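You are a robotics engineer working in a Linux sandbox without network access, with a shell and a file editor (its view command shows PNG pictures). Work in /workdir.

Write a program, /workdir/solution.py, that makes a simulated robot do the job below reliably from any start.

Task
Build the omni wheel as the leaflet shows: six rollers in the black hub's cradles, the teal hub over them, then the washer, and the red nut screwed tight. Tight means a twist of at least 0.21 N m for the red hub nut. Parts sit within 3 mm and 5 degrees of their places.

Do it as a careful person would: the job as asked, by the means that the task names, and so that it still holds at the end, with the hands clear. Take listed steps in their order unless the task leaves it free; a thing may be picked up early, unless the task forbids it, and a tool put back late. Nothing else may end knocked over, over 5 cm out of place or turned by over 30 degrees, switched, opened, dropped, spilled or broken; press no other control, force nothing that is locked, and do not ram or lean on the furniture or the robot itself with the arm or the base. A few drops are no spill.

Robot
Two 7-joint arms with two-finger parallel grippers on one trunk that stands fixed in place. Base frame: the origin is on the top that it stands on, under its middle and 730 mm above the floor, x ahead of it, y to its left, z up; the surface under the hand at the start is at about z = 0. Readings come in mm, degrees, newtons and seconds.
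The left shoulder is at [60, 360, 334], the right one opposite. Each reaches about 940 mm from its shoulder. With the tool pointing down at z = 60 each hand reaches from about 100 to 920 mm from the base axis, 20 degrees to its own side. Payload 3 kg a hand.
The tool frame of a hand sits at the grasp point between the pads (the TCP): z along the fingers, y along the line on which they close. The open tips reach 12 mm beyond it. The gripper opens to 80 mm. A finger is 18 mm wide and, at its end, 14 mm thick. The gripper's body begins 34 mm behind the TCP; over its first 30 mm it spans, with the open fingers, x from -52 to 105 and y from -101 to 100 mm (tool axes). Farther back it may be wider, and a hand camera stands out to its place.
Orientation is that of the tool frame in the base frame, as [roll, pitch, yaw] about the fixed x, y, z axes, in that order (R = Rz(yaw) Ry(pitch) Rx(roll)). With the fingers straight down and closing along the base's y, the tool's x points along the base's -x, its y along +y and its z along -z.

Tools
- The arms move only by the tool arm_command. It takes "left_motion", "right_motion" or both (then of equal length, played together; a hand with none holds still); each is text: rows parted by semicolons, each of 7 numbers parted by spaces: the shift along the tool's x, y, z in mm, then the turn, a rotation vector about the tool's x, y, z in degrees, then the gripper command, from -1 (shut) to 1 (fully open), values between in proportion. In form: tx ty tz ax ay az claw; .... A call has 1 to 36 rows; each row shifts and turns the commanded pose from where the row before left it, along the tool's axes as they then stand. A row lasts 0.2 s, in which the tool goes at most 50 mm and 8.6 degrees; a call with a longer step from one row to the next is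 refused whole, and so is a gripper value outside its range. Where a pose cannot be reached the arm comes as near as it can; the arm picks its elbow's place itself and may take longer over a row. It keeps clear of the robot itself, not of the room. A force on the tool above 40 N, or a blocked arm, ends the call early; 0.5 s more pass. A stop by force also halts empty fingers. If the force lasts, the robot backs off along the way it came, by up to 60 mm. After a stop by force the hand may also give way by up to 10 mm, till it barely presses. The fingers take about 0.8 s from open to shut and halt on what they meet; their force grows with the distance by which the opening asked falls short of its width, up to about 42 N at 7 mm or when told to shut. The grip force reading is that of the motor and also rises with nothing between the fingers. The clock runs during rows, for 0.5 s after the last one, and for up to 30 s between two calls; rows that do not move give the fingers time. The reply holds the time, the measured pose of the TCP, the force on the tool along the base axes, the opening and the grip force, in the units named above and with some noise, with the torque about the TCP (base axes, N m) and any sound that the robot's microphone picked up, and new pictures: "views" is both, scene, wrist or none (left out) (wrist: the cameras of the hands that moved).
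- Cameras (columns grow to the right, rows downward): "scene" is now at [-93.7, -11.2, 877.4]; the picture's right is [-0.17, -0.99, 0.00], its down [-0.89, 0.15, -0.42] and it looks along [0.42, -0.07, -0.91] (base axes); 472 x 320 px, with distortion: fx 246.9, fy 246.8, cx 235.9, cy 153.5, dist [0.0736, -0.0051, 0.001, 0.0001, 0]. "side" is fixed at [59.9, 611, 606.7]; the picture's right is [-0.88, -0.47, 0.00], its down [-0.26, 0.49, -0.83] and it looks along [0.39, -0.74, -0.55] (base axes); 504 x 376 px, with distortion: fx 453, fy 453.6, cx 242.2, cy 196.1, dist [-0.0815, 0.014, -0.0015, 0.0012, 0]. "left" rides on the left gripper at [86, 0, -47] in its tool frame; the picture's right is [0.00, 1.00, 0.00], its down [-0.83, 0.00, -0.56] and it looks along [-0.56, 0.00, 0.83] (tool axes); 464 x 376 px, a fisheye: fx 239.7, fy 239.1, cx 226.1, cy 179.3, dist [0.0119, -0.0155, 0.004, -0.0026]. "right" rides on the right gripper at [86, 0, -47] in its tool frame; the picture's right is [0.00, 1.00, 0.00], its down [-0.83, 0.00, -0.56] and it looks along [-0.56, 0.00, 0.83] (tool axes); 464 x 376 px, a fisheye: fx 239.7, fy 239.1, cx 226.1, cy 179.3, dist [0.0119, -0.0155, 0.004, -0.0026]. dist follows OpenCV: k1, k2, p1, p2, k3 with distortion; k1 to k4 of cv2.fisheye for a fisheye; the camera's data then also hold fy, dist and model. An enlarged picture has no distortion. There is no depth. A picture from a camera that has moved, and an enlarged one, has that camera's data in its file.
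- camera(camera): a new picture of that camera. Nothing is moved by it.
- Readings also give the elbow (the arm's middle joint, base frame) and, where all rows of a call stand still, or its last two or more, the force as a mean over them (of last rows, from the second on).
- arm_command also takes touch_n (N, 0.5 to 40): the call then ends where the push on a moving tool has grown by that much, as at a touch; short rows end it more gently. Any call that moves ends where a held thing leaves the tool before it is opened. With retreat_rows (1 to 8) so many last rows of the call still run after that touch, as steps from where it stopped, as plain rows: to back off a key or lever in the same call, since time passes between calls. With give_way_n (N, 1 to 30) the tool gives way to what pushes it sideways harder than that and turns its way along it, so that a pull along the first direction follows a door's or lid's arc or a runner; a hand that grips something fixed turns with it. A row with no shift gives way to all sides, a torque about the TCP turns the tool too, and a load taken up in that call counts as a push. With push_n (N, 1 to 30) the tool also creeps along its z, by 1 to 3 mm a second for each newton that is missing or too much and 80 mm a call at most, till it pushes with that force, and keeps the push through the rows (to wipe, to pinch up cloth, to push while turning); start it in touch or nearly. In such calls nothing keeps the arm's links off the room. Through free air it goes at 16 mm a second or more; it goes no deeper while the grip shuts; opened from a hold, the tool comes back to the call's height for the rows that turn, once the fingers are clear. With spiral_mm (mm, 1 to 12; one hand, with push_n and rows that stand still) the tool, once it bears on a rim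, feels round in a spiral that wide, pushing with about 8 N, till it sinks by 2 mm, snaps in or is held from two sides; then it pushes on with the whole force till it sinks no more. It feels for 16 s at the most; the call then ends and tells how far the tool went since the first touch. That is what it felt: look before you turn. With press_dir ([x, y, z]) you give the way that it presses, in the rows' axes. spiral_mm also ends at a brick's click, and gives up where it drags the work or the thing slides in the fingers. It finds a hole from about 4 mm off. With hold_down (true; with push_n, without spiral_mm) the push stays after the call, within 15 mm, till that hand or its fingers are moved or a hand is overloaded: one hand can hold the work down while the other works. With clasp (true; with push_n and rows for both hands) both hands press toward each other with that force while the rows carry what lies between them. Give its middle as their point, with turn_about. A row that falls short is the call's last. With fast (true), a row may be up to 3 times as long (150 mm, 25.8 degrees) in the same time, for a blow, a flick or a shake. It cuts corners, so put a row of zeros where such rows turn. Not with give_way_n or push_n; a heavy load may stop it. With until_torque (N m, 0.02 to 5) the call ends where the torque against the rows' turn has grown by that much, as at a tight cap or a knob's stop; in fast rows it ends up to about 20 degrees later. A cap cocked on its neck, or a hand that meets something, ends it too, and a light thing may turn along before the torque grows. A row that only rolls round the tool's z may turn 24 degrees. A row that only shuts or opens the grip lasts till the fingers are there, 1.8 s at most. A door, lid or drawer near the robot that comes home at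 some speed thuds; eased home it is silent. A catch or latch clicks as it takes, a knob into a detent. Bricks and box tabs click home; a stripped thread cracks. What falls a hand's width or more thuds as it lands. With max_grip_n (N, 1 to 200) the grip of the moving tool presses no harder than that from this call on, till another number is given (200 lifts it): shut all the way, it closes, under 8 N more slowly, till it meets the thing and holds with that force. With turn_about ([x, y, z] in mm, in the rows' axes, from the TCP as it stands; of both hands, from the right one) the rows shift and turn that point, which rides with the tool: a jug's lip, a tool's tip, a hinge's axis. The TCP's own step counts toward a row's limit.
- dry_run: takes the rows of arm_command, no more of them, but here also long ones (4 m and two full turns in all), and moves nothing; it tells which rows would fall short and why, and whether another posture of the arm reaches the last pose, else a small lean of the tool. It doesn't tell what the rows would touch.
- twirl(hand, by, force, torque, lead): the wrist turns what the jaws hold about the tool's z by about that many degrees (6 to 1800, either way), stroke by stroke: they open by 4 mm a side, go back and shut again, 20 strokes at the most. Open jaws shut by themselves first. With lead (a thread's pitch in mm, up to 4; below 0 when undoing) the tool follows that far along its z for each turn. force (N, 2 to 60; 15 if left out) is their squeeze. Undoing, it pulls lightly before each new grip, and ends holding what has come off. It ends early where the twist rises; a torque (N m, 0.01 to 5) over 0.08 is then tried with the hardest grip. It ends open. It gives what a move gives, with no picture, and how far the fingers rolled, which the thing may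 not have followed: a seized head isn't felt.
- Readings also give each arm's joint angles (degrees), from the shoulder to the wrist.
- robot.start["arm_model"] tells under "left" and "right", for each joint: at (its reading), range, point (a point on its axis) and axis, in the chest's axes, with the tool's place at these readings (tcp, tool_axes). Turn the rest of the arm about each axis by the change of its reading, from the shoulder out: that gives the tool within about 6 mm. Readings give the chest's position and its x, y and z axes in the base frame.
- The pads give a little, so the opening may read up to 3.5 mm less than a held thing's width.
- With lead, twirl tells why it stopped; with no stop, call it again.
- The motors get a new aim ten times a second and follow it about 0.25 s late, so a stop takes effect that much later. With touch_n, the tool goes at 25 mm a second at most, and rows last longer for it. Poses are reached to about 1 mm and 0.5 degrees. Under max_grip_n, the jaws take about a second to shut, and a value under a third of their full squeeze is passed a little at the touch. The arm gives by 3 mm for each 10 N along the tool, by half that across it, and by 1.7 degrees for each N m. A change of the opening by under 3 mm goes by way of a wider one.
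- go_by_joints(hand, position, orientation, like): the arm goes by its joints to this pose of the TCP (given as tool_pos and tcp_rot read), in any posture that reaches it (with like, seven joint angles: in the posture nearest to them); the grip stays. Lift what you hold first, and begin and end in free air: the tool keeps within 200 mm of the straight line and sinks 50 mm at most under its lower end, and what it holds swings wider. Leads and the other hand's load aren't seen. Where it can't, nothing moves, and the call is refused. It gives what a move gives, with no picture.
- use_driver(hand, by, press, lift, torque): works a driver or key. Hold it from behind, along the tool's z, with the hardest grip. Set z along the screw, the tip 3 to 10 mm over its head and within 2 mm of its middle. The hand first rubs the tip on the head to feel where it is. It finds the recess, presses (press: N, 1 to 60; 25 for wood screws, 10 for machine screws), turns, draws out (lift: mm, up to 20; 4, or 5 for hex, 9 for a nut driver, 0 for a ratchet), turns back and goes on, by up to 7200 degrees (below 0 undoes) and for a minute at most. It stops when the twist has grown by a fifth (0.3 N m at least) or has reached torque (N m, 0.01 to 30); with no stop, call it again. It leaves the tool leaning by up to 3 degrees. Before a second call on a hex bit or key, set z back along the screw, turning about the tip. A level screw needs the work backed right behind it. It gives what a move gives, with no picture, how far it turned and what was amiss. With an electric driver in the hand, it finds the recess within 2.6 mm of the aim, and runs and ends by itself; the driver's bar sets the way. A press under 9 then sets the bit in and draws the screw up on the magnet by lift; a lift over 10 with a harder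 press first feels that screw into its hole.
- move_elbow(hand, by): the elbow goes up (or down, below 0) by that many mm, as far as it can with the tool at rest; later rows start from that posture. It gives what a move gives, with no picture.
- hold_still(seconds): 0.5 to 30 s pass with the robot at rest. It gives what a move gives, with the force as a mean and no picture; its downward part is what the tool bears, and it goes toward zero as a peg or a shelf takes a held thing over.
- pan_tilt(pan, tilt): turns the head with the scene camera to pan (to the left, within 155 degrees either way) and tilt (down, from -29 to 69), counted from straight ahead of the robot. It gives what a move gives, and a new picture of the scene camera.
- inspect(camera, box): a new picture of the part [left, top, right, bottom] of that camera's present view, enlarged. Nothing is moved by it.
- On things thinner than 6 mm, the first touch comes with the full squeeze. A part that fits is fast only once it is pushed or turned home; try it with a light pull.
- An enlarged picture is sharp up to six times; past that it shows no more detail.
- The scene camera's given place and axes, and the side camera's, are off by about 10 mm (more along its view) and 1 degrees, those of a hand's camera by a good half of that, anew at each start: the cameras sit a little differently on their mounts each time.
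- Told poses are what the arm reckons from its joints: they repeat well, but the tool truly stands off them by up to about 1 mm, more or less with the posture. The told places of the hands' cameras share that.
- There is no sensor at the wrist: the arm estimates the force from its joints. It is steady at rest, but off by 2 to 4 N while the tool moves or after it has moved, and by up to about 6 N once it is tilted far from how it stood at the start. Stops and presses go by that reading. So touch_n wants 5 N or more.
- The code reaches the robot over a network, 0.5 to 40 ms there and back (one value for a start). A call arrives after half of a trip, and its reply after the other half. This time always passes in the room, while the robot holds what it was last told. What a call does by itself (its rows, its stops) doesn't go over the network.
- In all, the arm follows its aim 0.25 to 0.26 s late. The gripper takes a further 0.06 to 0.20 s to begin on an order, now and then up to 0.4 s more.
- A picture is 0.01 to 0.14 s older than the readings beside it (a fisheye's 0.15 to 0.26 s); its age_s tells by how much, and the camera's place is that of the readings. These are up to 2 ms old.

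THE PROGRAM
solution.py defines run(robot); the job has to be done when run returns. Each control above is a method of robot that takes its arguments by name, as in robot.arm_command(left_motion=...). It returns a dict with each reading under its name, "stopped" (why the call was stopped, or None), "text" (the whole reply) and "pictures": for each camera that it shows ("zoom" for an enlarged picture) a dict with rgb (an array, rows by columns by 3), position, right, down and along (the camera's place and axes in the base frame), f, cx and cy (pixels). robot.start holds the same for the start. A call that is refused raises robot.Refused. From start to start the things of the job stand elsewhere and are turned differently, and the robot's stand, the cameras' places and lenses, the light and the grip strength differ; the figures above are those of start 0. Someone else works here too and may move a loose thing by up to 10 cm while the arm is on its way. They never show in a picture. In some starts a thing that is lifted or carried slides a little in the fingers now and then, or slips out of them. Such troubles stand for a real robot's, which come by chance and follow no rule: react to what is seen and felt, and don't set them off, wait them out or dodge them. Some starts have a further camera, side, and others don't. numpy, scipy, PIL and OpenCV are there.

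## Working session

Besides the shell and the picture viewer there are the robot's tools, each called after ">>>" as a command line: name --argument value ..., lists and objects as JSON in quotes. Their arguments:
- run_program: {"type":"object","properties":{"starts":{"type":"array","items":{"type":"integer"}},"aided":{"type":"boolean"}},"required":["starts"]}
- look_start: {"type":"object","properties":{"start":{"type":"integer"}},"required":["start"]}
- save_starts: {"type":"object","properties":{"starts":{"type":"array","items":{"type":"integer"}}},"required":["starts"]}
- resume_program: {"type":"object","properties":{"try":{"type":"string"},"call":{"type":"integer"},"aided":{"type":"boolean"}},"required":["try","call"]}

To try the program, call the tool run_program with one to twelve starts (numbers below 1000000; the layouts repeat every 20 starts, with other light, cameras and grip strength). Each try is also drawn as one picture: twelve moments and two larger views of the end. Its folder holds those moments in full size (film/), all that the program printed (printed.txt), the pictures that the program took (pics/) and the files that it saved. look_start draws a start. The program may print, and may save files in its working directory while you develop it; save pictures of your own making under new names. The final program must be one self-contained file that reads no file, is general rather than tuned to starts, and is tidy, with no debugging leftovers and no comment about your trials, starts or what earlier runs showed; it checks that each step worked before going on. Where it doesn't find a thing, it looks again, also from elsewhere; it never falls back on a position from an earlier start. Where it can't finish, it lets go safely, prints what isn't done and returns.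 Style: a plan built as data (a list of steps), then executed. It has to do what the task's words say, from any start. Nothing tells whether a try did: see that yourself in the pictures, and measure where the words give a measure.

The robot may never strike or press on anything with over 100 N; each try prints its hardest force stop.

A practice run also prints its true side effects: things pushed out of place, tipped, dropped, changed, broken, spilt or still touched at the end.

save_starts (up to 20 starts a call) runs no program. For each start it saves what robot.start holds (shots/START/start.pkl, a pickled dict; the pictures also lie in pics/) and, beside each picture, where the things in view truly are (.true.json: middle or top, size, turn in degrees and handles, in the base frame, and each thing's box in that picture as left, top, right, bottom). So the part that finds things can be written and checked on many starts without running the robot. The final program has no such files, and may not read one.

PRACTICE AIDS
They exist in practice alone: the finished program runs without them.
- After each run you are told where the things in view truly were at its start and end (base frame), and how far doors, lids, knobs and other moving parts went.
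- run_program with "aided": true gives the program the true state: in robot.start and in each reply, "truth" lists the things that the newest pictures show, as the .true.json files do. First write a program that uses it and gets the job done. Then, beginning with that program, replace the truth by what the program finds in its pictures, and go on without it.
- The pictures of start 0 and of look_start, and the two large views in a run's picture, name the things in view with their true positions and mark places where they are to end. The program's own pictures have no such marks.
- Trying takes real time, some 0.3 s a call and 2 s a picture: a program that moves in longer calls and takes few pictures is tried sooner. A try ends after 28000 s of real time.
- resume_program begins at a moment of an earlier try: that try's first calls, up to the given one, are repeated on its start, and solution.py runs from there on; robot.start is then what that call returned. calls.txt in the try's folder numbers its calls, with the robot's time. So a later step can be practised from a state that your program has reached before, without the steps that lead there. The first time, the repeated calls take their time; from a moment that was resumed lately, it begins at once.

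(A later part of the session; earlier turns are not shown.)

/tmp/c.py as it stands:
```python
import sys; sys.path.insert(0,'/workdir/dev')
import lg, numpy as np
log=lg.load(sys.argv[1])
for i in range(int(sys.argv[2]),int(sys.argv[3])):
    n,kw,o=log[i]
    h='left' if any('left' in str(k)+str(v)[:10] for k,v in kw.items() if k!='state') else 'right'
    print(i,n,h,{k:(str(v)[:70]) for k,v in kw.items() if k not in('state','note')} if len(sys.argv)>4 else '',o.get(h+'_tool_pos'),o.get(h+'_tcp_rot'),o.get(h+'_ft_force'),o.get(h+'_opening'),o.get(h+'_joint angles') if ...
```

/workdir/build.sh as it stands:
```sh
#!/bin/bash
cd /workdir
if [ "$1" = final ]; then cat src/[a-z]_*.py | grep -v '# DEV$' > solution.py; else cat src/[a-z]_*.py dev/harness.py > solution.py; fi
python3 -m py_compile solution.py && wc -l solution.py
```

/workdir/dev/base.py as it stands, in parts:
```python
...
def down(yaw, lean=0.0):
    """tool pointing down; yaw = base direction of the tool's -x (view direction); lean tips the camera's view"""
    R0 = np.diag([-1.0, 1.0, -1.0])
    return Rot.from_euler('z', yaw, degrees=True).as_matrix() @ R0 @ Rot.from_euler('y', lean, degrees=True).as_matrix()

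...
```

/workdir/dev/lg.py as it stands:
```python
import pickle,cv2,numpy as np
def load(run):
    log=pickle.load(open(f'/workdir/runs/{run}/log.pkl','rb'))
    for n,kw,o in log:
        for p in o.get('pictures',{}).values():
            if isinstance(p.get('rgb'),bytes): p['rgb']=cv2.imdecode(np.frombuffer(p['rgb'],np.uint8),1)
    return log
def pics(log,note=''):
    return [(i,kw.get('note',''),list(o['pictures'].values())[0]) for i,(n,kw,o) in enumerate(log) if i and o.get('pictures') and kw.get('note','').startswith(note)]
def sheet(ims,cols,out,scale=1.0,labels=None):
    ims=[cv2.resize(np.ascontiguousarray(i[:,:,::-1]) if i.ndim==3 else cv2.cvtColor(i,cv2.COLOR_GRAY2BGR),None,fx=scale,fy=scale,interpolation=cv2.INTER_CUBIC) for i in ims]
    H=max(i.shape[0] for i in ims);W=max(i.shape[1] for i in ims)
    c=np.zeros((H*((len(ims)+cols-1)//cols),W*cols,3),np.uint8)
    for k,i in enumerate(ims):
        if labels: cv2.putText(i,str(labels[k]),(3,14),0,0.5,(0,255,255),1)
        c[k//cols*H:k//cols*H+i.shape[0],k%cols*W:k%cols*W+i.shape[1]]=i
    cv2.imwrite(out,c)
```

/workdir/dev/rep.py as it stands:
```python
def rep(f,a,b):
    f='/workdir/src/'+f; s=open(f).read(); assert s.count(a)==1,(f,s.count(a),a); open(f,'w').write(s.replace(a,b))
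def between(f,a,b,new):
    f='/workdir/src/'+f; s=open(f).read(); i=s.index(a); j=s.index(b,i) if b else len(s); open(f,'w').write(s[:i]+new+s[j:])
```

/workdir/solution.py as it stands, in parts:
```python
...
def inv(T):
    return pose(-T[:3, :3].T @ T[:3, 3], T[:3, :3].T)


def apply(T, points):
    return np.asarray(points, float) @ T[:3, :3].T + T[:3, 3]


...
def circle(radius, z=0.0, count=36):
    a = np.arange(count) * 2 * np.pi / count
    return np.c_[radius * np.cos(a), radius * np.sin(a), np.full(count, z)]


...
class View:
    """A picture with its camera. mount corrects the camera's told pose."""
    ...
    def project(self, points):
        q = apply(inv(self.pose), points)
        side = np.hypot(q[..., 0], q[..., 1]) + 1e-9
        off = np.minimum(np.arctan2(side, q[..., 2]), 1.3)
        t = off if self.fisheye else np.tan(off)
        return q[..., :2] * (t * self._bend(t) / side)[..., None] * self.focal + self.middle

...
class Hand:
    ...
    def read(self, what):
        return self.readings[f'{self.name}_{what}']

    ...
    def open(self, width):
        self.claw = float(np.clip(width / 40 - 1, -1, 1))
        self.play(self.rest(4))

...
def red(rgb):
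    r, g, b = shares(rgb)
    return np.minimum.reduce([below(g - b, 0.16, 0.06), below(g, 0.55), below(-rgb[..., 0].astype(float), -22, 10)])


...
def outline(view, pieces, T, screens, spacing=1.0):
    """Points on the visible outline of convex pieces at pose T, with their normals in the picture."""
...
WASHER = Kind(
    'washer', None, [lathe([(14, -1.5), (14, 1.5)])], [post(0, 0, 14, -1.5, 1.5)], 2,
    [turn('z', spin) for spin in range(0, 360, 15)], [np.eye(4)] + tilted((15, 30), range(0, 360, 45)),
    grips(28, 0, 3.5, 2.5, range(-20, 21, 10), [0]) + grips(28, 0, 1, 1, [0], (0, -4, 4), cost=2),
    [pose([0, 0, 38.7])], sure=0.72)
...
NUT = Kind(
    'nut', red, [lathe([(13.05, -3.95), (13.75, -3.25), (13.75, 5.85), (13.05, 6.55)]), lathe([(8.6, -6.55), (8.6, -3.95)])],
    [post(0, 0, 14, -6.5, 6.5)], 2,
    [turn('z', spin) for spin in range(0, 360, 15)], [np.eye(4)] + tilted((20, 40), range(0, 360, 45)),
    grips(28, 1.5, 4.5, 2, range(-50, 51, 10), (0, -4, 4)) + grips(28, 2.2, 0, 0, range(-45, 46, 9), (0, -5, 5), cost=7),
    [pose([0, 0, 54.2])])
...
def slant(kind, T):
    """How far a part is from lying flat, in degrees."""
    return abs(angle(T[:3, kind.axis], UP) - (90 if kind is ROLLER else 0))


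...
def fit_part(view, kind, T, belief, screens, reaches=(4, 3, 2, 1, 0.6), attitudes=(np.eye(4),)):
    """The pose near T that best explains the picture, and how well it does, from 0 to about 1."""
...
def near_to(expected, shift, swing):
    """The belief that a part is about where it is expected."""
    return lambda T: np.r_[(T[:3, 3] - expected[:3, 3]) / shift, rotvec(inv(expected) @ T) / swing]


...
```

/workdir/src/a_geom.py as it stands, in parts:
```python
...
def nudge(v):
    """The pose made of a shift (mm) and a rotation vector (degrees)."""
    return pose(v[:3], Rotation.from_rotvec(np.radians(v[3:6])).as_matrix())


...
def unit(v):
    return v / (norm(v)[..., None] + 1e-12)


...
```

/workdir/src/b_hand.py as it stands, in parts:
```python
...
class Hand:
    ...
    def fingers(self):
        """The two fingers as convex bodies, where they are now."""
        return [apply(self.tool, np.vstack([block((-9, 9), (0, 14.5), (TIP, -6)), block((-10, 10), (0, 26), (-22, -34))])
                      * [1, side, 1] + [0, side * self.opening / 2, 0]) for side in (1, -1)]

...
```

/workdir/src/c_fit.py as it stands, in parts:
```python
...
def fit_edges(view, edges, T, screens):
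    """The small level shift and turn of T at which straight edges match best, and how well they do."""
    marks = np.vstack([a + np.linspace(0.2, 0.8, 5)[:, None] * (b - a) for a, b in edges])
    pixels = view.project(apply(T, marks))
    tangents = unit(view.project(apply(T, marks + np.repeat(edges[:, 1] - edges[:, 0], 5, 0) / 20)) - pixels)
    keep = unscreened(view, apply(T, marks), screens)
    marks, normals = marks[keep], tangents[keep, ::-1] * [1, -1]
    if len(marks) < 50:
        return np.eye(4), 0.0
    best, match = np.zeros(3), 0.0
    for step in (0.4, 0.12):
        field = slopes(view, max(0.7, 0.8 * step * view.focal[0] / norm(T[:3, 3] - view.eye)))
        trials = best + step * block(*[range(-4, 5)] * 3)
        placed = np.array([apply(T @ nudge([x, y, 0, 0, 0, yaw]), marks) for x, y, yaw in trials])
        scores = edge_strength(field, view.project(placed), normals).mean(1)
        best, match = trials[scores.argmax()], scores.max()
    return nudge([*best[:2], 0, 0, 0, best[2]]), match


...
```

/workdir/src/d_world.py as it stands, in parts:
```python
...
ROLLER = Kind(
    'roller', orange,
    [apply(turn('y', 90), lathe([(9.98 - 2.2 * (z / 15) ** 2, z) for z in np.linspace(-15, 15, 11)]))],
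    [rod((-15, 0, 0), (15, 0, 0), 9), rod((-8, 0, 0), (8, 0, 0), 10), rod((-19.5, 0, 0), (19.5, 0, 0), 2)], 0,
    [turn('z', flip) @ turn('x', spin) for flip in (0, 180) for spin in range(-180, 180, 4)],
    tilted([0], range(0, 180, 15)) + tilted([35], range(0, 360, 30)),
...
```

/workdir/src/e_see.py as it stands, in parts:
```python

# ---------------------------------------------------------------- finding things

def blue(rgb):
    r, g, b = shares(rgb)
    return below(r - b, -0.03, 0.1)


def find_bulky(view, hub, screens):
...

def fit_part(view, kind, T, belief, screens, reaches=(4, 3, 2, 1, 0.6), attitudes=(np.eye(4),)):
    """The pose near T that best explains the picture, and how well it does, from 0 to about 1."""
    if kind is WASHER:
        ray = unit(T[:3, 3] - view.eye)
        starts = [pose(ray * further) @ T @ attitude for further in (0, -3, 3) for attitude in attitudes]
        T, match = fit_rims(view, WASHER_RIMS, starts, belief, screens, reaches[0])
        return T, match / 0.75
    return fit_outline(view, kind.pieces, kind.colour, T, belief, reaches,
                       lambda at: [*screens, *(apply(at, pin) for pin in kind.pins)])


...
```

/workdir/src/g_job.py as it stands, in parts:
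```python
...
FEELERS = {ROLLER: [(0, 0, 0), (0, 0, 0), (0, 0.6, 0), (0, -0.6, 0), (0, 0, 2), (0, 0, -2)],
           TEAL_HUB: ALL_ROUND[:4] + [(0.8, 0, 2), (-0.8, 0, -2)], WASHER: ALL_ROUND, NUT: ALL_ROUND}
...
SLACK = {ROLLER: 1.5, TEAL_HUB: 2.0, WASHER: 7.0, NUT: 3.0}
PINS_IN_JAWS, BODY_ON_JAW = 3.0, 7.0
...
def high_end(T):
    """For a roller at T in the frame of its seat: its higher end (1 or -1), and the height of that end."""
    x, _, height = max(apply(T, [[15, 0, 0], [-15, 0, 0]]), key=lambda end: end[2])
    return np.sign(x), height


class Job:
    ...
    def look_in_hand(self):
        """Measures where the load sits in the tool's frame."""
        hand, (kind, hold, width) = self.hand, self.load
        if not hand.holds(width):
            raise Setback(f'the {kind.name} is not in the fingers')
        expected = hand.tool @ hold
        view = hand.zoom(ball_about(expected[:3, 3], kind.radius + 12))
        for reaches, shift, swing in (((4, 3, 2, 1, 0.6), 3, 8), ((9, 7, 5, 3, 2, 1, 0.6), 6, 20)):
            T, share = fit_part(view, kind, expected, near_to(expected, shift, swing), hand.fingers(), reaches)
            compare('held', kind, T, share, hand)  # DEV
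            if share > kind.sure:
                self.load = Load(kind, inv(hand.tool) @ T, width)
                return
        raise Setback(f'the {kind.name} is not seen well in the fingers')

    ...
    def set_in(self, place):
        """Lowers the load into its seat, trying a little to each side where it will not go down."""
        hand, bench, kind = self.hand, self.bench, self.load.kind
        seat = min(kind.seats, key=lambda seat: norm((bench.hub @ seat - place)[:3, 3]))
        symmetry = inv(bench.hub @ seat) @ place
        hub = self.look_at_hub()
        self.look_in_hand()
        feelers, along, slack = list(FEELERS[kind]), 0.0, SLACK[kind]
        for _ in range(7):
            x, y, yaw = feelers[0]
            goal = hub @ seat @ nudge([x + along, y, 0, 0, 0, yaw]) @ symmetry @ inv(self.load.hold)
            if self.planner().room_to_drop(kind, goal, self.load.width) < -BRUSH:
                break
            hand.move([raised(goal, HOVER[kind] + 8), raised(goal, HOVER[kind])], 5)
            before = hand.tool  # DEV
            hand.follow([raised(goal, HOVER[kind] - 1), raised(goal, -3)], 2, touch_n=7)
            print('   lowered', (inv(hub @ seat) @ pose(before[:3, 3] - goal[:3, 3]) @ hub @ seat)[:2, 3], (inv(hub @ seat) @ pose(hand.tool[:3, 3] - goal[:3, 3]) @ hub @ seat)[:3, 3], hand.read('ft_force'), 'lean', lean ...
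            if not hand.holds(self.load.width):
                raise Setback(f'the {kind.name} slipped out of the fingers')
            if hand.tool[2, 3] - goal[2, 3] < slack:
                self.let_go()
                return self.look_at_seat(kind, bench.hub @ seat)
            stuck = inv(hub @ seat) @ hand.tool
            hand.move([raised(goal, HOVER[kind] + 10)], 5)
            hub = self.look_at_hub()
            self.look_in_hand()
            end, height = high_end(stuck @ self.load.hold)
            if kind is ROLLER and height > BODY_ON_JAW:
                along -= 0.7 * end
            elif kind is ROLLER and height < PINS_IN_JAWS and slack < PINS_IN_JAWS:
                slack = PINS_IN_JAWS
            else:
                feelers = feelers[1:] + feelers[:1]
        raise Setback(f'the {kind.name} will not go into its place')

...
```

```bash
cd /workdir && cat > /tmp/q6.py <<'E'
import sys,pickle,time; sys.path.insert(0,'/workdir'); sys.path.insert(0,'/workdir/dev')
from solution import *
import lg
for run in ('047_start1065','047_start1060','040_start1036','039_start1027'):
    log=lg.load(run); F=pickle.load(open(f'runs/{run}/fits.pkl','rb'))
    hold=None; done=set()
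    for f in F:
        if f['kind']!='washer' or f['tag']!='held': continue
        if hold is not None and f['i'] not in done and (f['share']<0.8):
            done.add(f['i'])
            v=View(log[f['i']][2]['pictures']['zoom'],f['mount']); e=f['tool']@hold
            t=time.time()
            T,s=fit_part(v,WASHER,e,near_to(e,3,20),f['fingers'],(4,),WASHER.attitudes)
            tr=f['truth'][0]
            print(run,f['i'],'old',round(f['share'],2),'new',round(s,2),'tilt',round(slant(WASHER,T),1),'true',tr['tilt'],'err',(T[:3,3]-tr['centre']).round(1),'axis',np.degrees((inv(f['tool'])@T)[:3,2]).round(1),round(time.time()-t,1))
        if f['share']>0.72: hold=inv(f['tool'])@f['T']
E
python3 /tmp/q6.py
```

```text
047_start1065 351 old 0.63 new 0.87 tilt 11.4 true 10 err [-2.   0.2 -0.8] axis [ 11.    0.7 -56.2] 1.9
047_start1065 356 old 0.68 new 0.91 tilt 5.8 true 7 err [0.  0.9 0.6] axis [ 15.2   1.2 -55.2] 1.6
047_start1065 359 old 0.67 new 0.79 tilt 10.4 true 7 err [ 0.9  3.4 -2.4] axis [ 19.2  -1.5 -54. ] 1.8
047_start1065 387 old 0.47 new 1.03 tilt 21.4 true 21 err [-0.8 -0.1 -0.3] axis [ 21.2  -0.4 -53.2] 1.9
047_start1065 390 old 0.5 new 1.02 tilt 21.5 true 21 err [-1.   0.4 -0.3] axis [ 21.2  -1.5 -53.2] 1.8
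047_start1065 419 old 0.5 new 1.03 tilt 18.3 true 19 err [-0.6  0.4  0.3] axis [ 18.    0.1 -54.4] 1.8
047_start1065 422 old 0.52 new 1.04 tilt 19.3 true 19 err [-0.1  0.2  0.3] axis [ 19.1   0.4 -54. ] 1.7
040_start1036 289 old 0.58 new 0.9 tilt 6.1 true 6 err [1.1 0.5 0.4] axis [ -6.   -3.2 -56.9] 1.4
```

```bash
cd /workdir && sed -i 's/near_to(e,3,20),f\[.fingers.\],(4,)/near_to(e,6,20),f["fingers"],(9,)/' /tmp/q6.py && python3 /tmp/q6.py
```

```text
047_start1065 351 old 0.63 new 0.91 tilt 9.6 true 10 err [-0.6  0.7  0.1] axis [  9.4   1.8 -56.5] 6.6
047_start1065 356 old 0.68 new 0.68 tilt 12.8 true 7 err [-3.2 -0.4 -2.3] axis [ 21.4   5.2 -52.9] 6.2
047_start1065 359 old 0.67 new 0.78 tilt 10.8 true 7 err [ 1.1  3.9 -2.9] axis [ 19.8  -0.7 -53.8] 6.3
047_start1065 387 old 0.47 new 1.03 tilt 21.6 true 21 err [-0.7 -0.1 -0.3] axis [ 21.4  -0.4 -53.1] 6.3
047_start1065 390 old 0.5 new 0.99 tilt 22.0 true 21 err [-1.2  0.4 -0.4] axis [ 21.7   0.3 -53. ] 6.3
047_start1065 419 old 0.5 new 1.0 tilt 17.2 true 19 err [0.5 1.1 1.1] axis [ 17.1   0.9 -54.7] 6.3
047_start1065 422 old 0.52 new 1.04 tilt 19.0 true 19 err [0.  0.3 0.5] axis [ 18.8   1.1 -54.1] 6.2
040_start1036 289 old 0.58 new 0.63 tilt 33.4 true 6 err [-5.9 -3.4 -5.2] axis [-31.3   0.4 -48. ] 5.7
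```

```bash
cd /workdir && cut -c1-235 runs/047_start1060/debug.txt | grep -v -E 'take |ring off|^   seen ' | sed -n '1,140p' | grep -n -E 'six|red nut|plan|hub \[|nut' | tail -50; grep -B4 -A3 -E 'cannot be taken|not where' runs/047_start1071/debug.txt runs/047_start1068/debug.txt | cut -c1-230
```

```text
1:left mount [-1.59 -1.54  1.04] [ 0.43 -0.23 -0.24] hub [326.53 -70.83   8.  ] 0.27 yaw -0.43680755696310825
3:plan left roller [ 338.1  -163.67   18.11] cost 0.0 lean [0.] grip 0.0 30.0
7:   hub [325.96 -71.32   8.44] play [-0.12 -0.4 ] 0.28 0.76
13:plan right roller [248.4  186.31  18.03] cost 0.0 lean [0.] grip 0.0 30.0
14:right mount [ 8.79 -3.44  1.67] [-0.21 -0.29 -0.26] hub [329.06 -69.9    8.  ] 0.17 yaw -0.10521707212230888
18:   hub [328.78 -70.17   7.95] play [-0.12  0.28] -0.12 0.78
24:plan right roller [234.68 138.68  17.94] cost 0.0 lean [0.] grip 0.0 30.0
28:   hub [328.87 -69.81   8.29] play [ 0.  -0.8] -0.4 0.77
34:plan right roller [325.56 147.46  18.16] cost 12.0 lean [4.] grip 11.0 45.0
37:six rollers in the cradles: the fingers met something on the way to the roller
39:plan right roller [325.91 148.7   18.05] cost 11.2 lean [0.] grip 11.0 45.0
42:six rollers in the cradles: the fingers met something on the way to the roller
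44:plan left roller [325.94 147.82  18.12] cost 15.8 lean [0.] grip 14.3 47.5
47:six rollers in the cradles: the fingers did not close on the roller
49:plan left roller [330.24 149.4   17.87] cost 12.4 lean [0.] grip 11.0 45.0
53:   hub [325.67 -73.91   7.1 ] play [0. 0.] -0.16 0.8
59:plan left roller [451.28 -10.76  10.03] cost 5.0 lean [0.] grip 5.0 49.0
66:plan left roller [ 375.34 -252.     17.98] cost 0.0 lean [0.] grip 0.0 30.0
70:   hub [326.86 -73.22   8.  ] play [ 0.28 -0.28] -0.32 0.74
76:plan left roller [445.49  65.69   9.98] cost 5.0 lean [0.] grip 5.0 49.0
82:plan left roller [ 376.53 -251.31   17.98] cost 0.0 lean [0.] grip 0.0 30.0
86:   hub [327.65 -73.17   9.26] play [ 0.12 -0.28] -0.92 0.77
90:   hub [327.3  -72.79   9.48] play [ 0.   -0.52] -0.12 0.74
96:plan left teal hub [ 236.13 -213.14   14.5 ] cost 0.0 lean [0.] grip 0.0 42.0
97:   [318] close teal hub [ 236.  -217.8   15.6] yaw 21.7 tilt 0.2 share 0.93 | err [-3.  -1.8 -0.4] true yaw -8.0 tilt 0 z [8.0, 23.0]
99:   [323] held teal hub [ 236.  -217.3   56.1] yaw 21.5 tilt 0.3 share 0.95 | err [-2.  -1.3  0.1] true yaw -8.0 tilt 0 z [48.0, 63.0] in hand [-0.57 -0.19 12.09] axis [ -0.1   0.2 -57.3]
100:   hub [326.51 -72.91   7.84] play [-0.56  0.  ] -0.68 0.74
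101:   [327] held teal hub [326.6 -73.1  74.4] yaw 0.1 tilt 0.3 share 0.89 | err [-2.4 -1.1  0.4] true yaw -29.0 tilt 1 z [66.0, 82.0] in hand [-0.84  0.2  12.11] axis [ -0.    0.1 -57.3]
104:   [332] seated teal hub [326.4 -72.5  29.9] yaw -0.9 tilt 0.5 share 0.81 | err [-1.6 -1.5 -0.1] true yaw -30.0 tilt 0 z [22.0, 37.0]
107:plan left washer [ 365.84 -315.51   17.6 ] cost 0.0 lean [0.] grip 0.0 38.0
111:   hub [326.91 -72.89   8.64] play [0. 0.] 0.0 0.0
115:   hub [326.88 -72.7    8.95] play [0. 0.] 0.0 0.0
121:plan left nut [426.56 -97.2   11.48] cost 4.2 lean [11.21] grip 3.0 38.0
122:   [372] close nut [ 424.7 -100.3   11.8] yaw -40.3 tilt 40.4 share 1.00 | err [-2.3 -0.3  0.8] true yaw -118.0 tilt 39 z [-6.0, 29.0]
124:   [377] held nut [432.  -99.5  49.9] yaw -34.3 tilt 37.9 share 0.86 | err [-1.  -0.5 -0.1] true yaw -118.0 tilt 39 z [33.0, 67.0] in hand [ 0.43  0.35 12.35] axis [-26.4   0.7 -50.9]
125:   hub [327.94 -72.37   9.48] play [0. 0.] 0.0 0.0
126:   [382] held nut [325.7 -71.4  84.4] yaw 104.2 tilt 1.2 share 0.57 | err [-1.3 -0.4  1.4] true yaw 9.0 tilt 1 z [76.0, 90.0] in hand [-1.21  0.67 12.97] axis [-27.5   1.2 -50.2]
127:   [382] held nut [324.7 -70.4  84.1] yaw 115.7 tilt 0.7 share 0.56 | err [-2.3  0.6  1.1] true yaw 9.0 tilt 1 z [76.0, 90.0] in hand [-2.38  0.78 13.85] axis [-27.    0.6 -50.5]
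128:red nut on the thread: the nut is not seen well in the fingers
129:   [385] held nut [ 375.9 -180.2   49.2] yaw 96.3 tilt 1.9 share 0.59 | err [-1.1 -0.2  1.2] true yaw 8.0 tilt 1 z [41.0, 55.0] in hand [-1.04  0.8  12.8 ] axis [-27.6  -0.5 -50.2]
130:   [385] held nut [ 376.8 -181.4   49.4] yaw 117.9 tilt 2.5 share 0.58 | err [-0.2 -1.4  1.4] true yaw 8.0 tilt 1 z [41.0, 55.0] in hand [ 0.19  0.92 11.94] axis [-28.2  -0.3 -49.9]
132:plan left nut [ 377.74 -180.46   14.55] cost 0.0 lean [0.] grip 0.0 38.0
133:   [400] close nut [ 376.4 -181.4   14.9] yaw 112.0 tilt 0.7 share 0.87 | err [-1.6 -2.4 -0.1] true yaw 9.0 tilt 0 z [8.0, 21.0]
135:   [405] held nut [ 377.3 -181.1   55.9] yaw 113.0 tilt 1.3 share 0.95 | err [-1.7 -2.1  0.9] true yaw 8.0 tilt 0 z [48.0, 61.0] in hand [ 0.15 -0.23  7.93] axis [ -1.1  -0.2 -57.3]
136:   hub [327.31 -73.59   8.64] play [0. 0.] 0.0 0.0
137:   [409] held nut [327.9 -72.1  83.6] yaw 119.7 tilt 0.4 share 0.98 | err [-1.1 -2.1  0.6] true yaw 15.0 tilt 1 z [76.0, 90.0] in hand [ 0.34 -0.06  7.72] axis [ -1.   -0.1 -57.3]
140:   [414] seated nut [327.  -73.4  55.2] yaw -5.2 tilt 1.1 share 0.96 | err [-1.  -1.4  1.2] true yaw 15.0 tilt 0 z [47.0, 60.0]
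runs/047_start1071/debug.txt-   [272] close nut [ 243.5 -119.4   14.3] yaw 13.2 tilt 0.3 share 0.87 | err [-1.5  0.6 -0.7] true yaw 93.0 tilt 0 z [8.0, 21.0]
runs/047_start1071/debug.txt-   [275] close nut [ 243.6 -120.1   16.6] yaw -117.1 tilt 19.6 share 0.63 | err [-1.4 -0.1  1.6] true yaw 93.0 tilt 0 z [8.0, 21.0]
runs/047_start1071/debug.txt-   [278] close nut [ 243.5 -119.6   14.1] yaw 2.5 tilt 0.3 share 0.69 | err [-1.5  0.4 -0.9] true yaw 93.0 tilt 0 z [8.0, 21.0]
runs/047_start1071/debug.txt-   [281] close nut [ 243.3 -120.6   14.5] yaw -174.0 tilt 18.1 share 0.67 | err [-1.7 -0.6 -0.5] true yaw 93.0 tilt 0 z [8.0, 21.0]
runs/047_start1071/debug.txt:red nut on the thread: the nut cannot be taken this way
runs/047_start1071/debug.txt-   ring off [-0.62 -1.07  9.42]
runs/047_start1071/debug.txt-   seen nut [ 243.3 -120.6   14.5] yaw -174.0 tilt 18.1 | err [-1.7 -0.6 -0.5] true yaw 93.0 tilt 0 z [8.0, 21.0]
runs/047_start1071/debug.txt-[287] survey t=454 cpu=57: 9 parts, 8 seated
--
runs/047_start1071/debug.txt-   [291] close nut [ 244.2 -118.9   14.3] yaw -158.6 tilt 1.1 share 0.88 | err [-0.8  1.1 -0.7] true yaw 93.0 tilt 0 z [8.0, 21.0]
runs/047_start1071/debug.txt-   [294] close nut [ 244.1 -119.    16.7] yaw 10.7 tilt 18.8 share 0.66 | err [-0.9  1.   1.7] true yaw 93.0 tilt 0 z [8.0, 21.0]
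runs/047_start1071/debug.txt-   [297] close nut [ 243.5 -119.8   14.4] yaw 20.6 tilt 0.9 share 0.85 | err [-1.5  0.2 -0.6] true yaw 93.0 tilt 0 z [8.0, 21.0]
runs/047_start1071/debug.txt-   [300] close nut [ 243.3 -119.7   16.6] yaw -157.4 tilt 19.3 share 0.69 | err [-1.7  0.3  1.6] true yaw 93.0 tilt 0 z [8.0, 21.0]
runs/047_start1071/debug.txt:red nut on the thread: the nut cannot be taken this way
runs/047_start1071/debug.txt-   ring off [-0.25 -0.5   7.86]
runs/047_start1071/debug.txt-   seen nut [ 243.3 -119.7   16.6] yaw -157.4 tilt 19.3 | err [-1.7  0.3  1.6] true yaw 93.0 tilt 0 z [8.0, 21.0]
runs/047_start1071/debug.txt-[306] survey t=482 cpu=62: 9 parts, 8 seated
--
runs/047_start1068/debug.txt-[73] survey t=105 cpu=15: 8 parts, 1 seated
runs/047_start1068/debug.txt-plan right roller [231.38 142.31  18.05] cost 0.0 lean [0.] grip 0.0 30.0
runs/047_start1068/debug.txt-right mount [-2.06 -2.13  1.41] [-0.1  -0.39  0.94] hub [328.02  30.08   8.  ] 0.14 yaw -0.29183359204835957
runs/047_start1068/debug.txt-   [103] close roller [231.4 142.3  18.1] yaw 79.1 tilt -4.0 share 0.00 | err [-38.6 -82.7   0.1] true yaw 71.0 tilt 26 z [5.0, 32.0]
runs/047_start1068/debug.txt:six rollers in the cradles: the roller is not where it was
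runs/047_start1068/debug.txt-   ring off [0.14 0.54 7.98]
runs/047_start1068/debug.txt-   seen roller [270.7 226.   18.1] yaw 70.5 tilt 3.3 | err [0.7 1.  0.1] true yaw 71.0 tilt 26 z [5.0, 32.0]
runs/047_start1068/debug.txt-[110] survey t=164 cpu=26: 8 parts, 1 seated
```

```bash
cd /workdir && cat > /tmp/q7.py <<'E'
import sys,pickle,time; sys.path.insert(0,'/workdir'); sys.path.insert(0,'/workdir/dev')
from solution import *
import lg
ims=[];lab=[]
for run,ids in (('047_start1071',(272,275,278,281,294)),('047_start1060',(382,385)),('044_start1046',(22,))):
    log=lg.load(run); F=pickle.load(open(f'runs/{run}/fits.pkl','rb'))
    for i in ids:
        f=[f for f in F if f['i']==i][0]
        v=View(log[i][2]['pictures']['zoom'],f['mount'])
        im=v.rgb.copy()
        pts,n=outline(v,NUT.pieces,f['T'],f['fingers'])
        for u in v.project(apply(f['T'],pts)): cv2.circle(im,tuple(int(x) for x in u),1,(0,255,0),-1)
        ims+=[im,np.repeat((red(v.rgb)*255).astype(np.uint8)[...,None],3,2)]; lab+=[i,i]
lg.sheet(ims,4,'/tmp/v.png',0.75,lab)
E
python3 /tmp/q7.py
```

```text
(no output)
```

View /tmp/v.png

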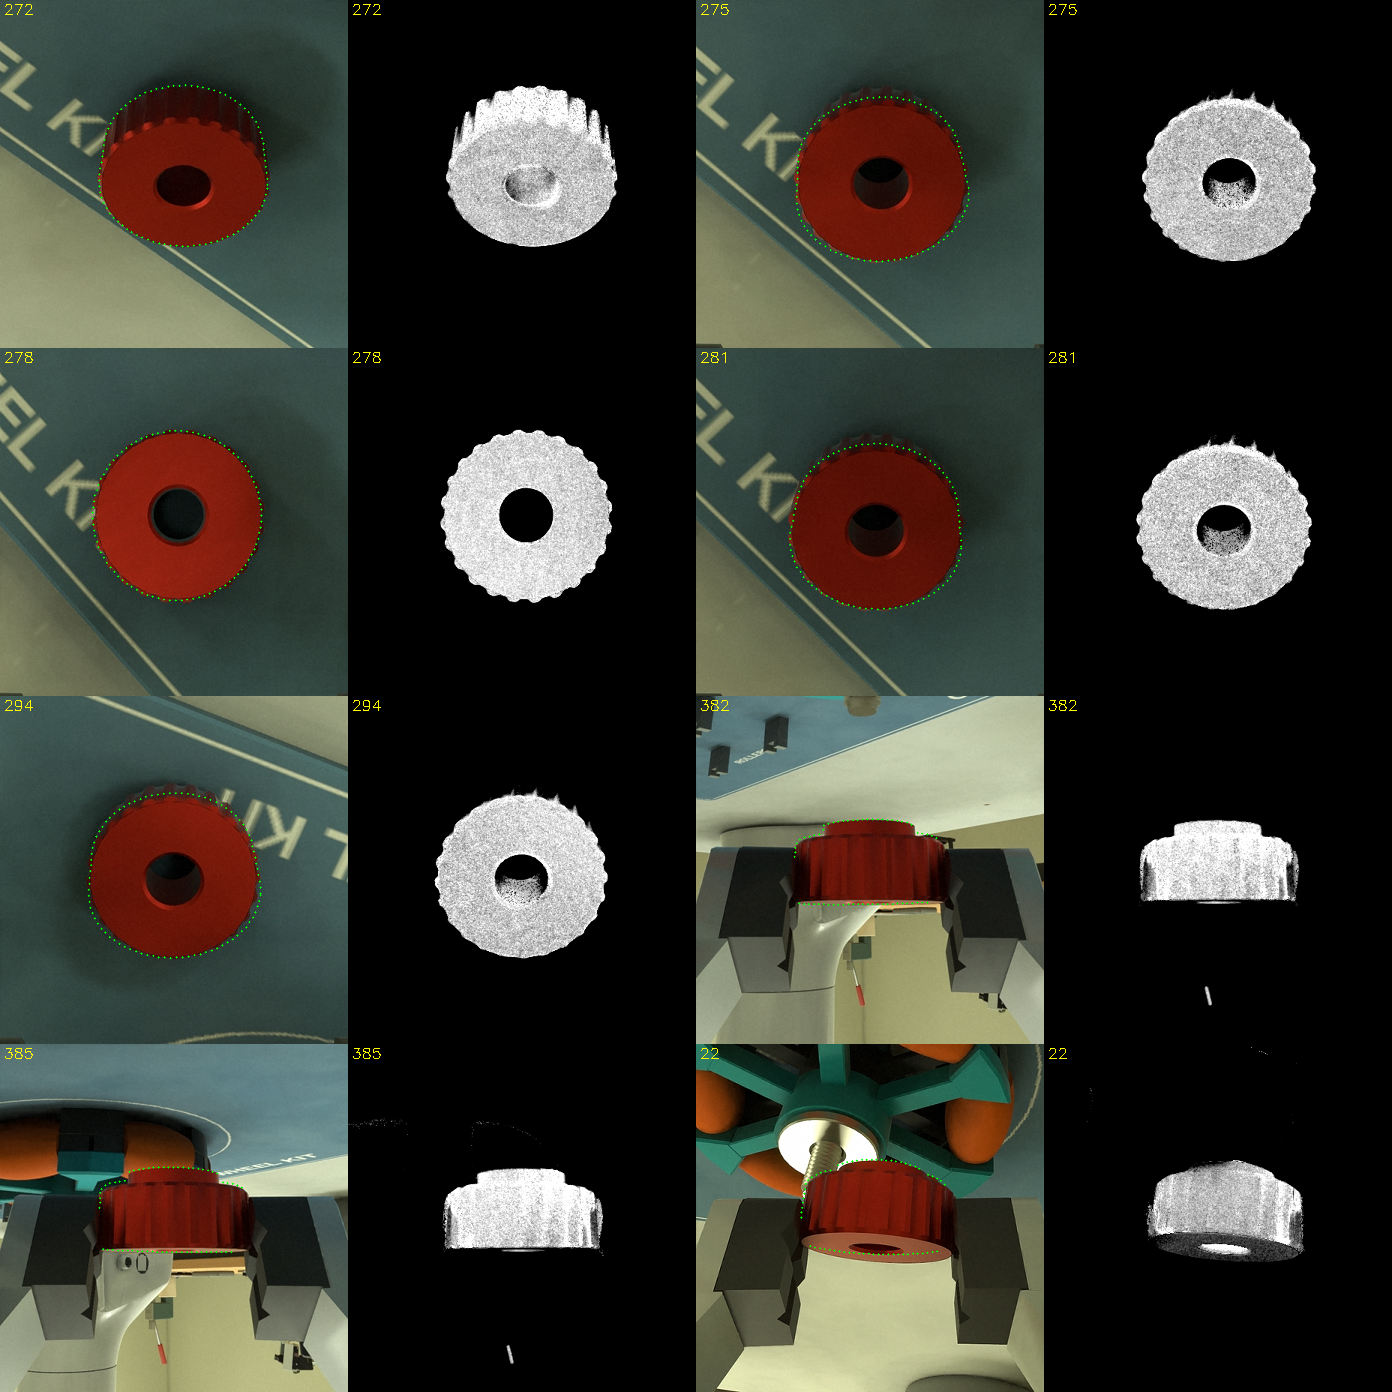

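```bash
cd /workdir && cat > /tmp/e.py <<'E'
import sys; sys.path.insert(0,'/workdir/dev')
from rep import *
rep('g_job.py','''        for reaches, shift, swing in (((4, 3, 2, 1, 0.6), 3, 8), ((9, 7, 5, 3, 2, 1, 0.6), 6, 20)):
            T, share = fit_part(view, kind, expected, near_to(expected, shift, swing), hand.fingers(), reaches)
''','''        searches = [(3, 8, NARROW_SEARCH), (6, 20, WIDE_SEARCH)]
        if kind is WASHER:
            searches.insert(1, (3, 20, NARROW_SEARCH, kind.attitudes))
        for shift, swing, *search in searches:
            T, share = fit_part(view, kind, expected, near_to(expected, shift, swing), hand.fingers(), *search)
''')
rep('e_see.py','reaches=(4, 3, 2, 1, 0.6), attitudes','reaches=NARROW_SEARCH, attitudes')
rep('e_see.py','''finding things

''','''finding things

NARROW_SEARCH = (4, 3, 2, 1, 0.6)
WIDE_SEARCH = (9, 7, 5, 3, 2, 1, 0.6)


''')
rep('g_job.py','''        """Lowers the load into its seat, trying a little to each side where it will not go down."""
''','''        """Lowers the load into its seat.

        Where it will not go down, the way it has tipped in the fingers tells where to aim; else each side is tried."""
''')
rep('g_job.py','feelers, along, slack = list(FEELERS[kind]), 0.0, SLACK[kind]','feelers, aim, slack = list(FEELERS[kind]), np.zeros(3), SLACK[kind]')
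rep('g_job.py','x, y, yaw = feelers[0]','x, y, yaw = aim + feelers[0]')
rep('g_job.py','nudge([x + along, y, 0, 0, 0, yaw])','nudge([x, y, 0, 0, 0, yaw])')
rep('g_job.py',"'feeler', x + along, y, yaw)","'feeler', x, y, yaw)")
rep('g_job.py','''            end, height = high_end(stuck @ self.load.hold)
            if kind is ROLLER and height > BODY_ON_JAW:
                along -= 0.7 * end
''','''            tipped = stuck @ self.load.hold
            end, height = high_end(tipped)
            if kind is WASHER and slant(kind, tipped) > 5:
                aim[:2] -= 0.6 * unit(tipped[:2, 2])
            elif kind is ROLLER and height > BODY_ON_JAW:
                aim[0] -= 0.7 * end
''')
E
python3 /tmp/e.py && echo 047_start1065 > dev/resume.txt && ./build.sh && python3 /tmp/c.py 047_start1065 330 337 | cut -c1-100
```

```text
2070 solution.py
330 arm_command right  [402.7, 0.5, 349.9] [179.9, -26.2, -179.8] [0.7, 0.7, -0.3] 36.7   []
331 inspect right  None None None None   []
332 camera right  None None None None   []
333 inspect right  None None None None   []
334 arm_command right  [402.7, 0.5, 349.9] [179.9, -26.2, -179.8] [0.9, 0.7, -0.2] 37.6   []
335 dry_run right  None None None None   ['every row is in reach']
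336 arm_command right  [366.4, -214.4, 67.5] [-180.0, 0.0, 14.6] [2.8, 0.6, 0.6] 37.6   []
```

>>> resume_program --try "047_start1065" --call 328 --aided true

```text
start 1065: the program ran to its end; ended at 776 s after 174 calls; force stops 0; side effects: none; picture: runs/048_start1065/film.png
truly, at the start (base frame, mm): orange roller middle [413.0, 10.0, 18.0], turned 173.0 degrees; orange roller middle [197.0, 138.0, 10.0], turned 146.0 degrees; orange roller middle [431.0, 79.0, 13.0], turned 176.0 degrees; orange roller middle [257.0, 372.0, 10.0], turned -135.0 degrees; orange roller middle [244.0, 213.0, 18.0], turned 56.0 degrees; orange roller middle [238.0, 83.0, 18.0], turned -171.0 degrees; teal upper hub middle [272.0, -133.0, 19.0], turned 91.0 degrees; steel hub washer middle [368.0, -215.0, 19.0], turned -90.0 degrees; red hub nut middle [451.0, -164.0, 7.0], turned 116.0 degrees; leaflet middle [590.0, 33.0, 133.0], turned -92.0 degrees; orange club t-shirt middle [586.0, -400.0, 39.0], its own corners (two of the hem, then the upper outer ends) [[667.0, -405.0, 6.0], [591.0, -423.0, 5.0], [570.0, -302.0, 5.0], [647.0, -473.0, 7.0]], the middle of its top edge [494.0, -347.0, 6.0], 17% lying open; gray shirt tote middle [595.0, -390.0, 43.0], turned 90.0 degrees; black lower hub middle [328.0, 30.0, 31.0], turned -90.0 degrees; omni wheel kit board middle [320.0, 30.0, 12.0], turned -90.0 degrees
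truly, at the end (base frame, mm): orange roller middle [328.0, 72.0, 19.0], turned 179.0 degrees; orange roller middle [364.0, 51.0, 19.0], turned 119.0 degrees; orange roller middle [364.0, 9.0, 19.0], turned 59.0 degrees; orange roller middle [291.0, 10.0, 19.0], turned -60.0 degrees; orange roller middle [292.0, 51.0, 19.0], turned 59.0 degrees; orange roller middle [328.0, -12.0, 19.0], turned 179.0 degrees; teal upper hub middle [328.0, 30.0, 29.0], turned 90.0 degrees; steel hub washer middle [328.0, 30.0, 38.0], turned -133.0 degrees; red hub nut middle [328.0, 30.0, 46.0], turned 30.0 degrees
lowered 7 picks 2 cpu 11 {'restored 047_start1065 328 498.4 498.4': 1, 'The wheel is built and its nut is tight.': 1}
```

```bash
cd /workdir && cut -c1-225 runs/048_start1065/debug.txt | grep -v -E 'take |ring off' | head -70
```

```text
restored 047_start1065 328 498.4 498.4
   seen nut [ 449.5 -163.6    6.7] yaw 0.7 tilt 2.2 | err [-1.5  0.4 -0.3] true yaw 116.0 tilt 0 z [0.0, 13.0]
[5] survey t=500 cpu=1: 8 parts, 7 seated
   [6] find washer [ 366.7 -214.9   17.9] yaw -0.2 tilt 1.4 share 0.98 | err [-1.3  0.1 -1.1] true yaw -90.0 tilt 0 z [17.0, 20.0]
plan right washer [ 366.75 -214.89   17.95] cost 1.5 lean [0.] grip 0.0 38.0
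   [10] close washer [ 368.5 -214.1   19.5] yaw -0.2 tilt 1.6 share 0.84 | err [0.5 0.9 0.5] true yaw -90.0 tilt 0 z [17.0, 20.0]
   gripped 26.8 15.2
   [15] held washer [ 365.8 -214.2   57.9] yaw -0.2 tilt 2.0 share 0.81 | err [-1.2 -0.2 -1.1] true yaw -90.0 tilt 2 z [56.0, 61.0] in hand [-2.95 -0.17 10.1 ] axis [  0.8   1.4 -57.3]
   hub [327.54  30.41   8.05] play [0. 0.] 0.0 0.0
   [19] held washer [328.4  30.7  73.5] yaw -0.4 tilt 1.0 share 0.82 | err [-0.6  0.7 -0.5] true yaw -90.0 tilt 1 z [72.0, 76.0] in hand [-1.87 -0.37  9.79] axis [  0.3   1.  -57.3]
   [21] arm_command stopped: stopped in row 9 (right hand): touch
   lowered [ 0.27 -0.02] [ 0.57  0.07 13.34] [0.1, -1.3, -0.4] lean [1.04] feeler 0.0 0.0 0.0
   hub [327.52  30.41   7.97] play [0. 0.] 0.0 0.0
   [24] held washer [326.2  30.1  72.3] yaw 0.1 tilt 4.9 share 0.67 | err [-1.8  0.1 -1.7] true yaw -88.0 tilt 8 z [70.0, 78.0] in hand [-3.4  -0.49 11.15] axis [  5.4   0.8 -57. ]
   [24] held washer [325.2  29.6  72.6] yaw 0.3 tilt 9.9 share 0.77 | err [-2.8 -0.4 -1.4] true yaw -88.0 tilt 8 z [70.0, 78.0] in hand [-4.5  -0.28 10.88] axis [ 10.2   2.1 -56.3]
   [26] arm_command stopped: stopped in row 10 (right hand): touch
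   lowered [-0.67  0.08] [ 0.63  0.07 11.61] [-0.6, -2.2, -0.7] lean [10.52] feeler -0.5927829136787381 -0.09278155660746486 0.0
   hub [327.42  30.43   7.8 ] play [0. 0.] 0.0 0.0
   [29] held washer [328.7  32.   75.7] yaw 0.0 tilt 9.3 share 0.59 | err [-0.3  1.  -1.3] true yaw -86.0 tilt 18 z [70.0, 84.0] in hand [-2.02 -0.84  9.85] axis [ 19.1  -0.1 -54. ]
   [29] held washer [328.4  31.7  76.9] yaw 45.6 tilt 18.2 share 0.99 | err [-0.6  0.7 -0.1] true yaw -86.0 tilt 18 z [70.0, 84.0] in hand [-2.12 -0.57  8.65] axis [ 27.   -1.7 -50.5]
   [31] arm_command stopped: stopped in row 14 (right hand): touch
   lowered [-0.05 -0.24] [0.55 0.25 5.2 ] [0.3, -0.9, 0.5] lean [28.2] feeler -1.1257939692456334 -0.36827967754689866 0.0
   [34] seated washer [327.4  30.5  39.1] yaw -0.1 tilt 3.3 share 1.09 | err [-0.6  0.5  0.1] true yaw -131.0 tilt 0 z [37.0, 40.0]
[40] survey t=556 cpu=8: 9 parts, 8 seated
plan right nut [ 449.49 -163.57    6.71] cost 0.3 lean [0.] grip 0.0 38.0
   [44] close nut [ 450.6 -163.7    6.1] yaw -44.1 tilt 0.3 share 0.89 | err [-0.4  0.3 -0.9] true yaw 116.0 tilt 0 z [0.0, 13.0]
   gripped 27.0 15.9
   [49] held nut [ 449.9 -163.2   45.9] yaw -45.4 tilt 0.7 share 0.98 | err [-0.1 -0.2 -0.1] true yaw 116.0 tilt 0 z [40.0, 53.0] in hand [0.39 0.1  9.71] axis [ -0.8   0.2 -57.3]
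   hub [327.57  30.11   7.68] play [0. 0.] 0.0 0.0
   [53] held nut [328.   29.6  84.6] yaw -46.1 tilt 0.2 share 1.00 | err [ 0.  -0.4 -0.4] true yaw 116.0 tilt 1 z [78.0, 92.0] in hand [ 0.19 -0.03  9.64] axis [ -0.6   0.3 -57.3]
   [55] arm_command stopped: stopped in row 11 (right hand): touch
   lowered [-0.13  0.1 ] [-0.13  0.2   3.28] [1.5, -0.4, 0.1] lean [0.67] feeler 0.0 0.0 0.0
   hub [327.35  30.2    7.66] play [0. 0.] 0.0 0.0
   [58] held nut [328.1  30.7  85.3] yaw -47.4 tilt 1.0 share 0.98 | err [ 0.1 -0.3  0.3] true yaw 117.0 tilt 1 z [79.0, 92.0] in hand [ 0.55 -0.02  9.18] axis [  0.1   1.2 -57.3]
   [60] arm_command stopped: stopped in row 11 (right hand): touch
   lowered [-0.46 -0.45] [0.25 0.54 4.17] [2.6, -2.2, 0.6] lean [1.21] feeler 0.0 0.0 0.0
   hub [327.4   30.17   7.8 ] play [0. 0.] 0.0 0.0
   [63] held nut [327.1  30.5  84.4] yaw -42.5 tilt 0.4 share 0.98 | err [-0.9  0.5  0.4] true yaw 119.0 tilt 1 z [78.0, 91.0] in hand [ 0.62 -0.21  8.63] axis [  0.1   1.4 -57.3]
   [65] arm_command stopped: stopped in row 12 (right hand): touch
   lowered [-0.08  0.14] [ 0.01 -0.56  3.97] [0.1, -1.3, -0.7] lean [1.45] feeler 0.0 0.8 0.0
   hub [327.64  30.32   7.62] play [0. 0.] 0.0 0.0
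   [68] held nut [327.4  31.7  84.5] yaw -45.9 tilt 0.3 share 0.95 | err [-0.6 -0.3 -0.5] true yaw 116.0 tilt 1 z [78.0, 91.0] in hand [ 0.59 -0.17  8.19] axis [ -0.    1.5 -57.3]
   [70] arm_command stopped: stopped in row 12 (right hand): touch
   lowered [-0.4   0.32] [ 0.39 -0.49 -0.01] [-0.2, -0.1, 0.2] lean [1.54] feeler 0.0 -0.8 0.0
   [73] seated nut [327.6  30.   54.4] yaw 2.2 tilt 1.1 share 0.91 | err [-0.4  0.   0.4] true yaw 118.0 tilt 0 z [47.0, 60.0]
   hub [327.44  30.31   7.91] play [0. 0.] 0.0 0.0
   [78] nut nut [327.4  29.9  54.2] yaw -0.3 tilt 1.1 share 0.92 | err [-0.6 -0.1  0.2] true yaw 118.0 tilt 0 z [47.0, 60.0]
    felt True
    felt True
    felt True
   [164] nut nut [327.8  30.3  46.7] yaw -0.5 tilt 0.8 share 0.83 | err [-0.2  0.3  0.7] true yaw 30.0 tilt 0 z [40.0, 53.0]
[170] survey t=772 cpu=11: 9 parts, 9 seated
The wheel is built and its nut is tight.
```

```bash
cd /workdir && echo none > dev/resume.txt && ./build.sh final && (python3 -m pyflakes solution.py || python3 -m flake8 --version) 2>&1 | head; awk 'length>120{print FILENAME": "FNR": "length}' solution.py; grep -n -E 'print|DEV|open\(' solution.py | cut -c1-140; python3 - <<'E'
import ast,re,collections
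src=open('/workdir/solution.py').read(); t=ast.parse(src)
words=collections.Counter(re.findall(r'[A-Za-z_]\w*',src))
defs=[n.name for n in ast.walk(t) if isinstance(n,(ast.FunctionDef,ast.ClassDef))]
defs+=[x.id for n in t.body if isinstance(n,ast.Assign) for tg in n.targets for x in ast.walk(tg) if isinstance(x,ast.Name)]
defs+=[a.asname or a.name for n in t.body if isinstance(n,(ast.Import,ast.ImportFrom)) for a in n.names]
defs+=[n.attr for n in ast.walk(t) if isinstance(n,ast.Attribute) and isinstance(n.ctx,ast.Store)]
print('used once:',sorted({d for d in defs if words[d]<2}))
for f in ast.walk(t):
    if isinstance(f,ast.FunctionDef):
        st={n.id for n in ast.walk(f) if isinstance(n,ast.Name) and isinstance(n.ctx,ast.Store)}|{a.arg for a in f.args.args}
        ld={n.id for n in ast.walk(f) if isinstance(n,ast.Name) and isinstance(n.ctx,ast.Load)}
        u=st-ld-{'_','self'}
        if u: print(f.name,u)
E
```

```text
1930 solution.py
python3.13: No module named pyflakes
python3.13: No module named flake8
solution.py: 233: 126
solution.py: 477: 121
solution.py: 522: 129
solution.py: 583: 123
solution.py: 729: 130
solution.py: 811: 132
solution.py: 812: 128
solution.py: 839: 121
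solution.py: 845: 121
solution.py: 848: 126
solution.py: 849: 122
solution.py: 850: 126
solution.py: 892: 121
solution.py: 929: 125
solution.py: 931: 125
solution.py: 934: 121
solution.py: 953: 121
solution.py: 1068: 125
solution.py: 1105: 123
solution.py: 1183: 123
solution.py: 1201: 123
solution.py: 1363: 126
solution.py: 1364: 123
solution.py: 1367: 126
solution.py: 1593: 129
464:    def open(self, width):
1525:        hand.open(80)
1684:        hand.open(grasp.opening)
1694:                hand.open(grasp.opening)
1711:                hand.open(grasp.opening)
1732:        self.hand.open(max(self.load.width, self.hand.opening) + 5)
1817:        hand.open(37)
1838:        hand.open(37)
1854:        hand.open(37)
1881:            hand.open(hand.opening + 10 if hand.opening > 5 else 5)
1913:            print('The wheel is built and its nut is tight.')
1923:            print(f'{step.what}: {trouble}')
1930:    print('Not done:', '; '.join(step.what for step in plan[plan.index(step):-1]) or step.what)
used once: ['run']
orange {'r'}
red {'r'}
teal {'b'}
blue {'g'}
find_bulky {'count'}
```

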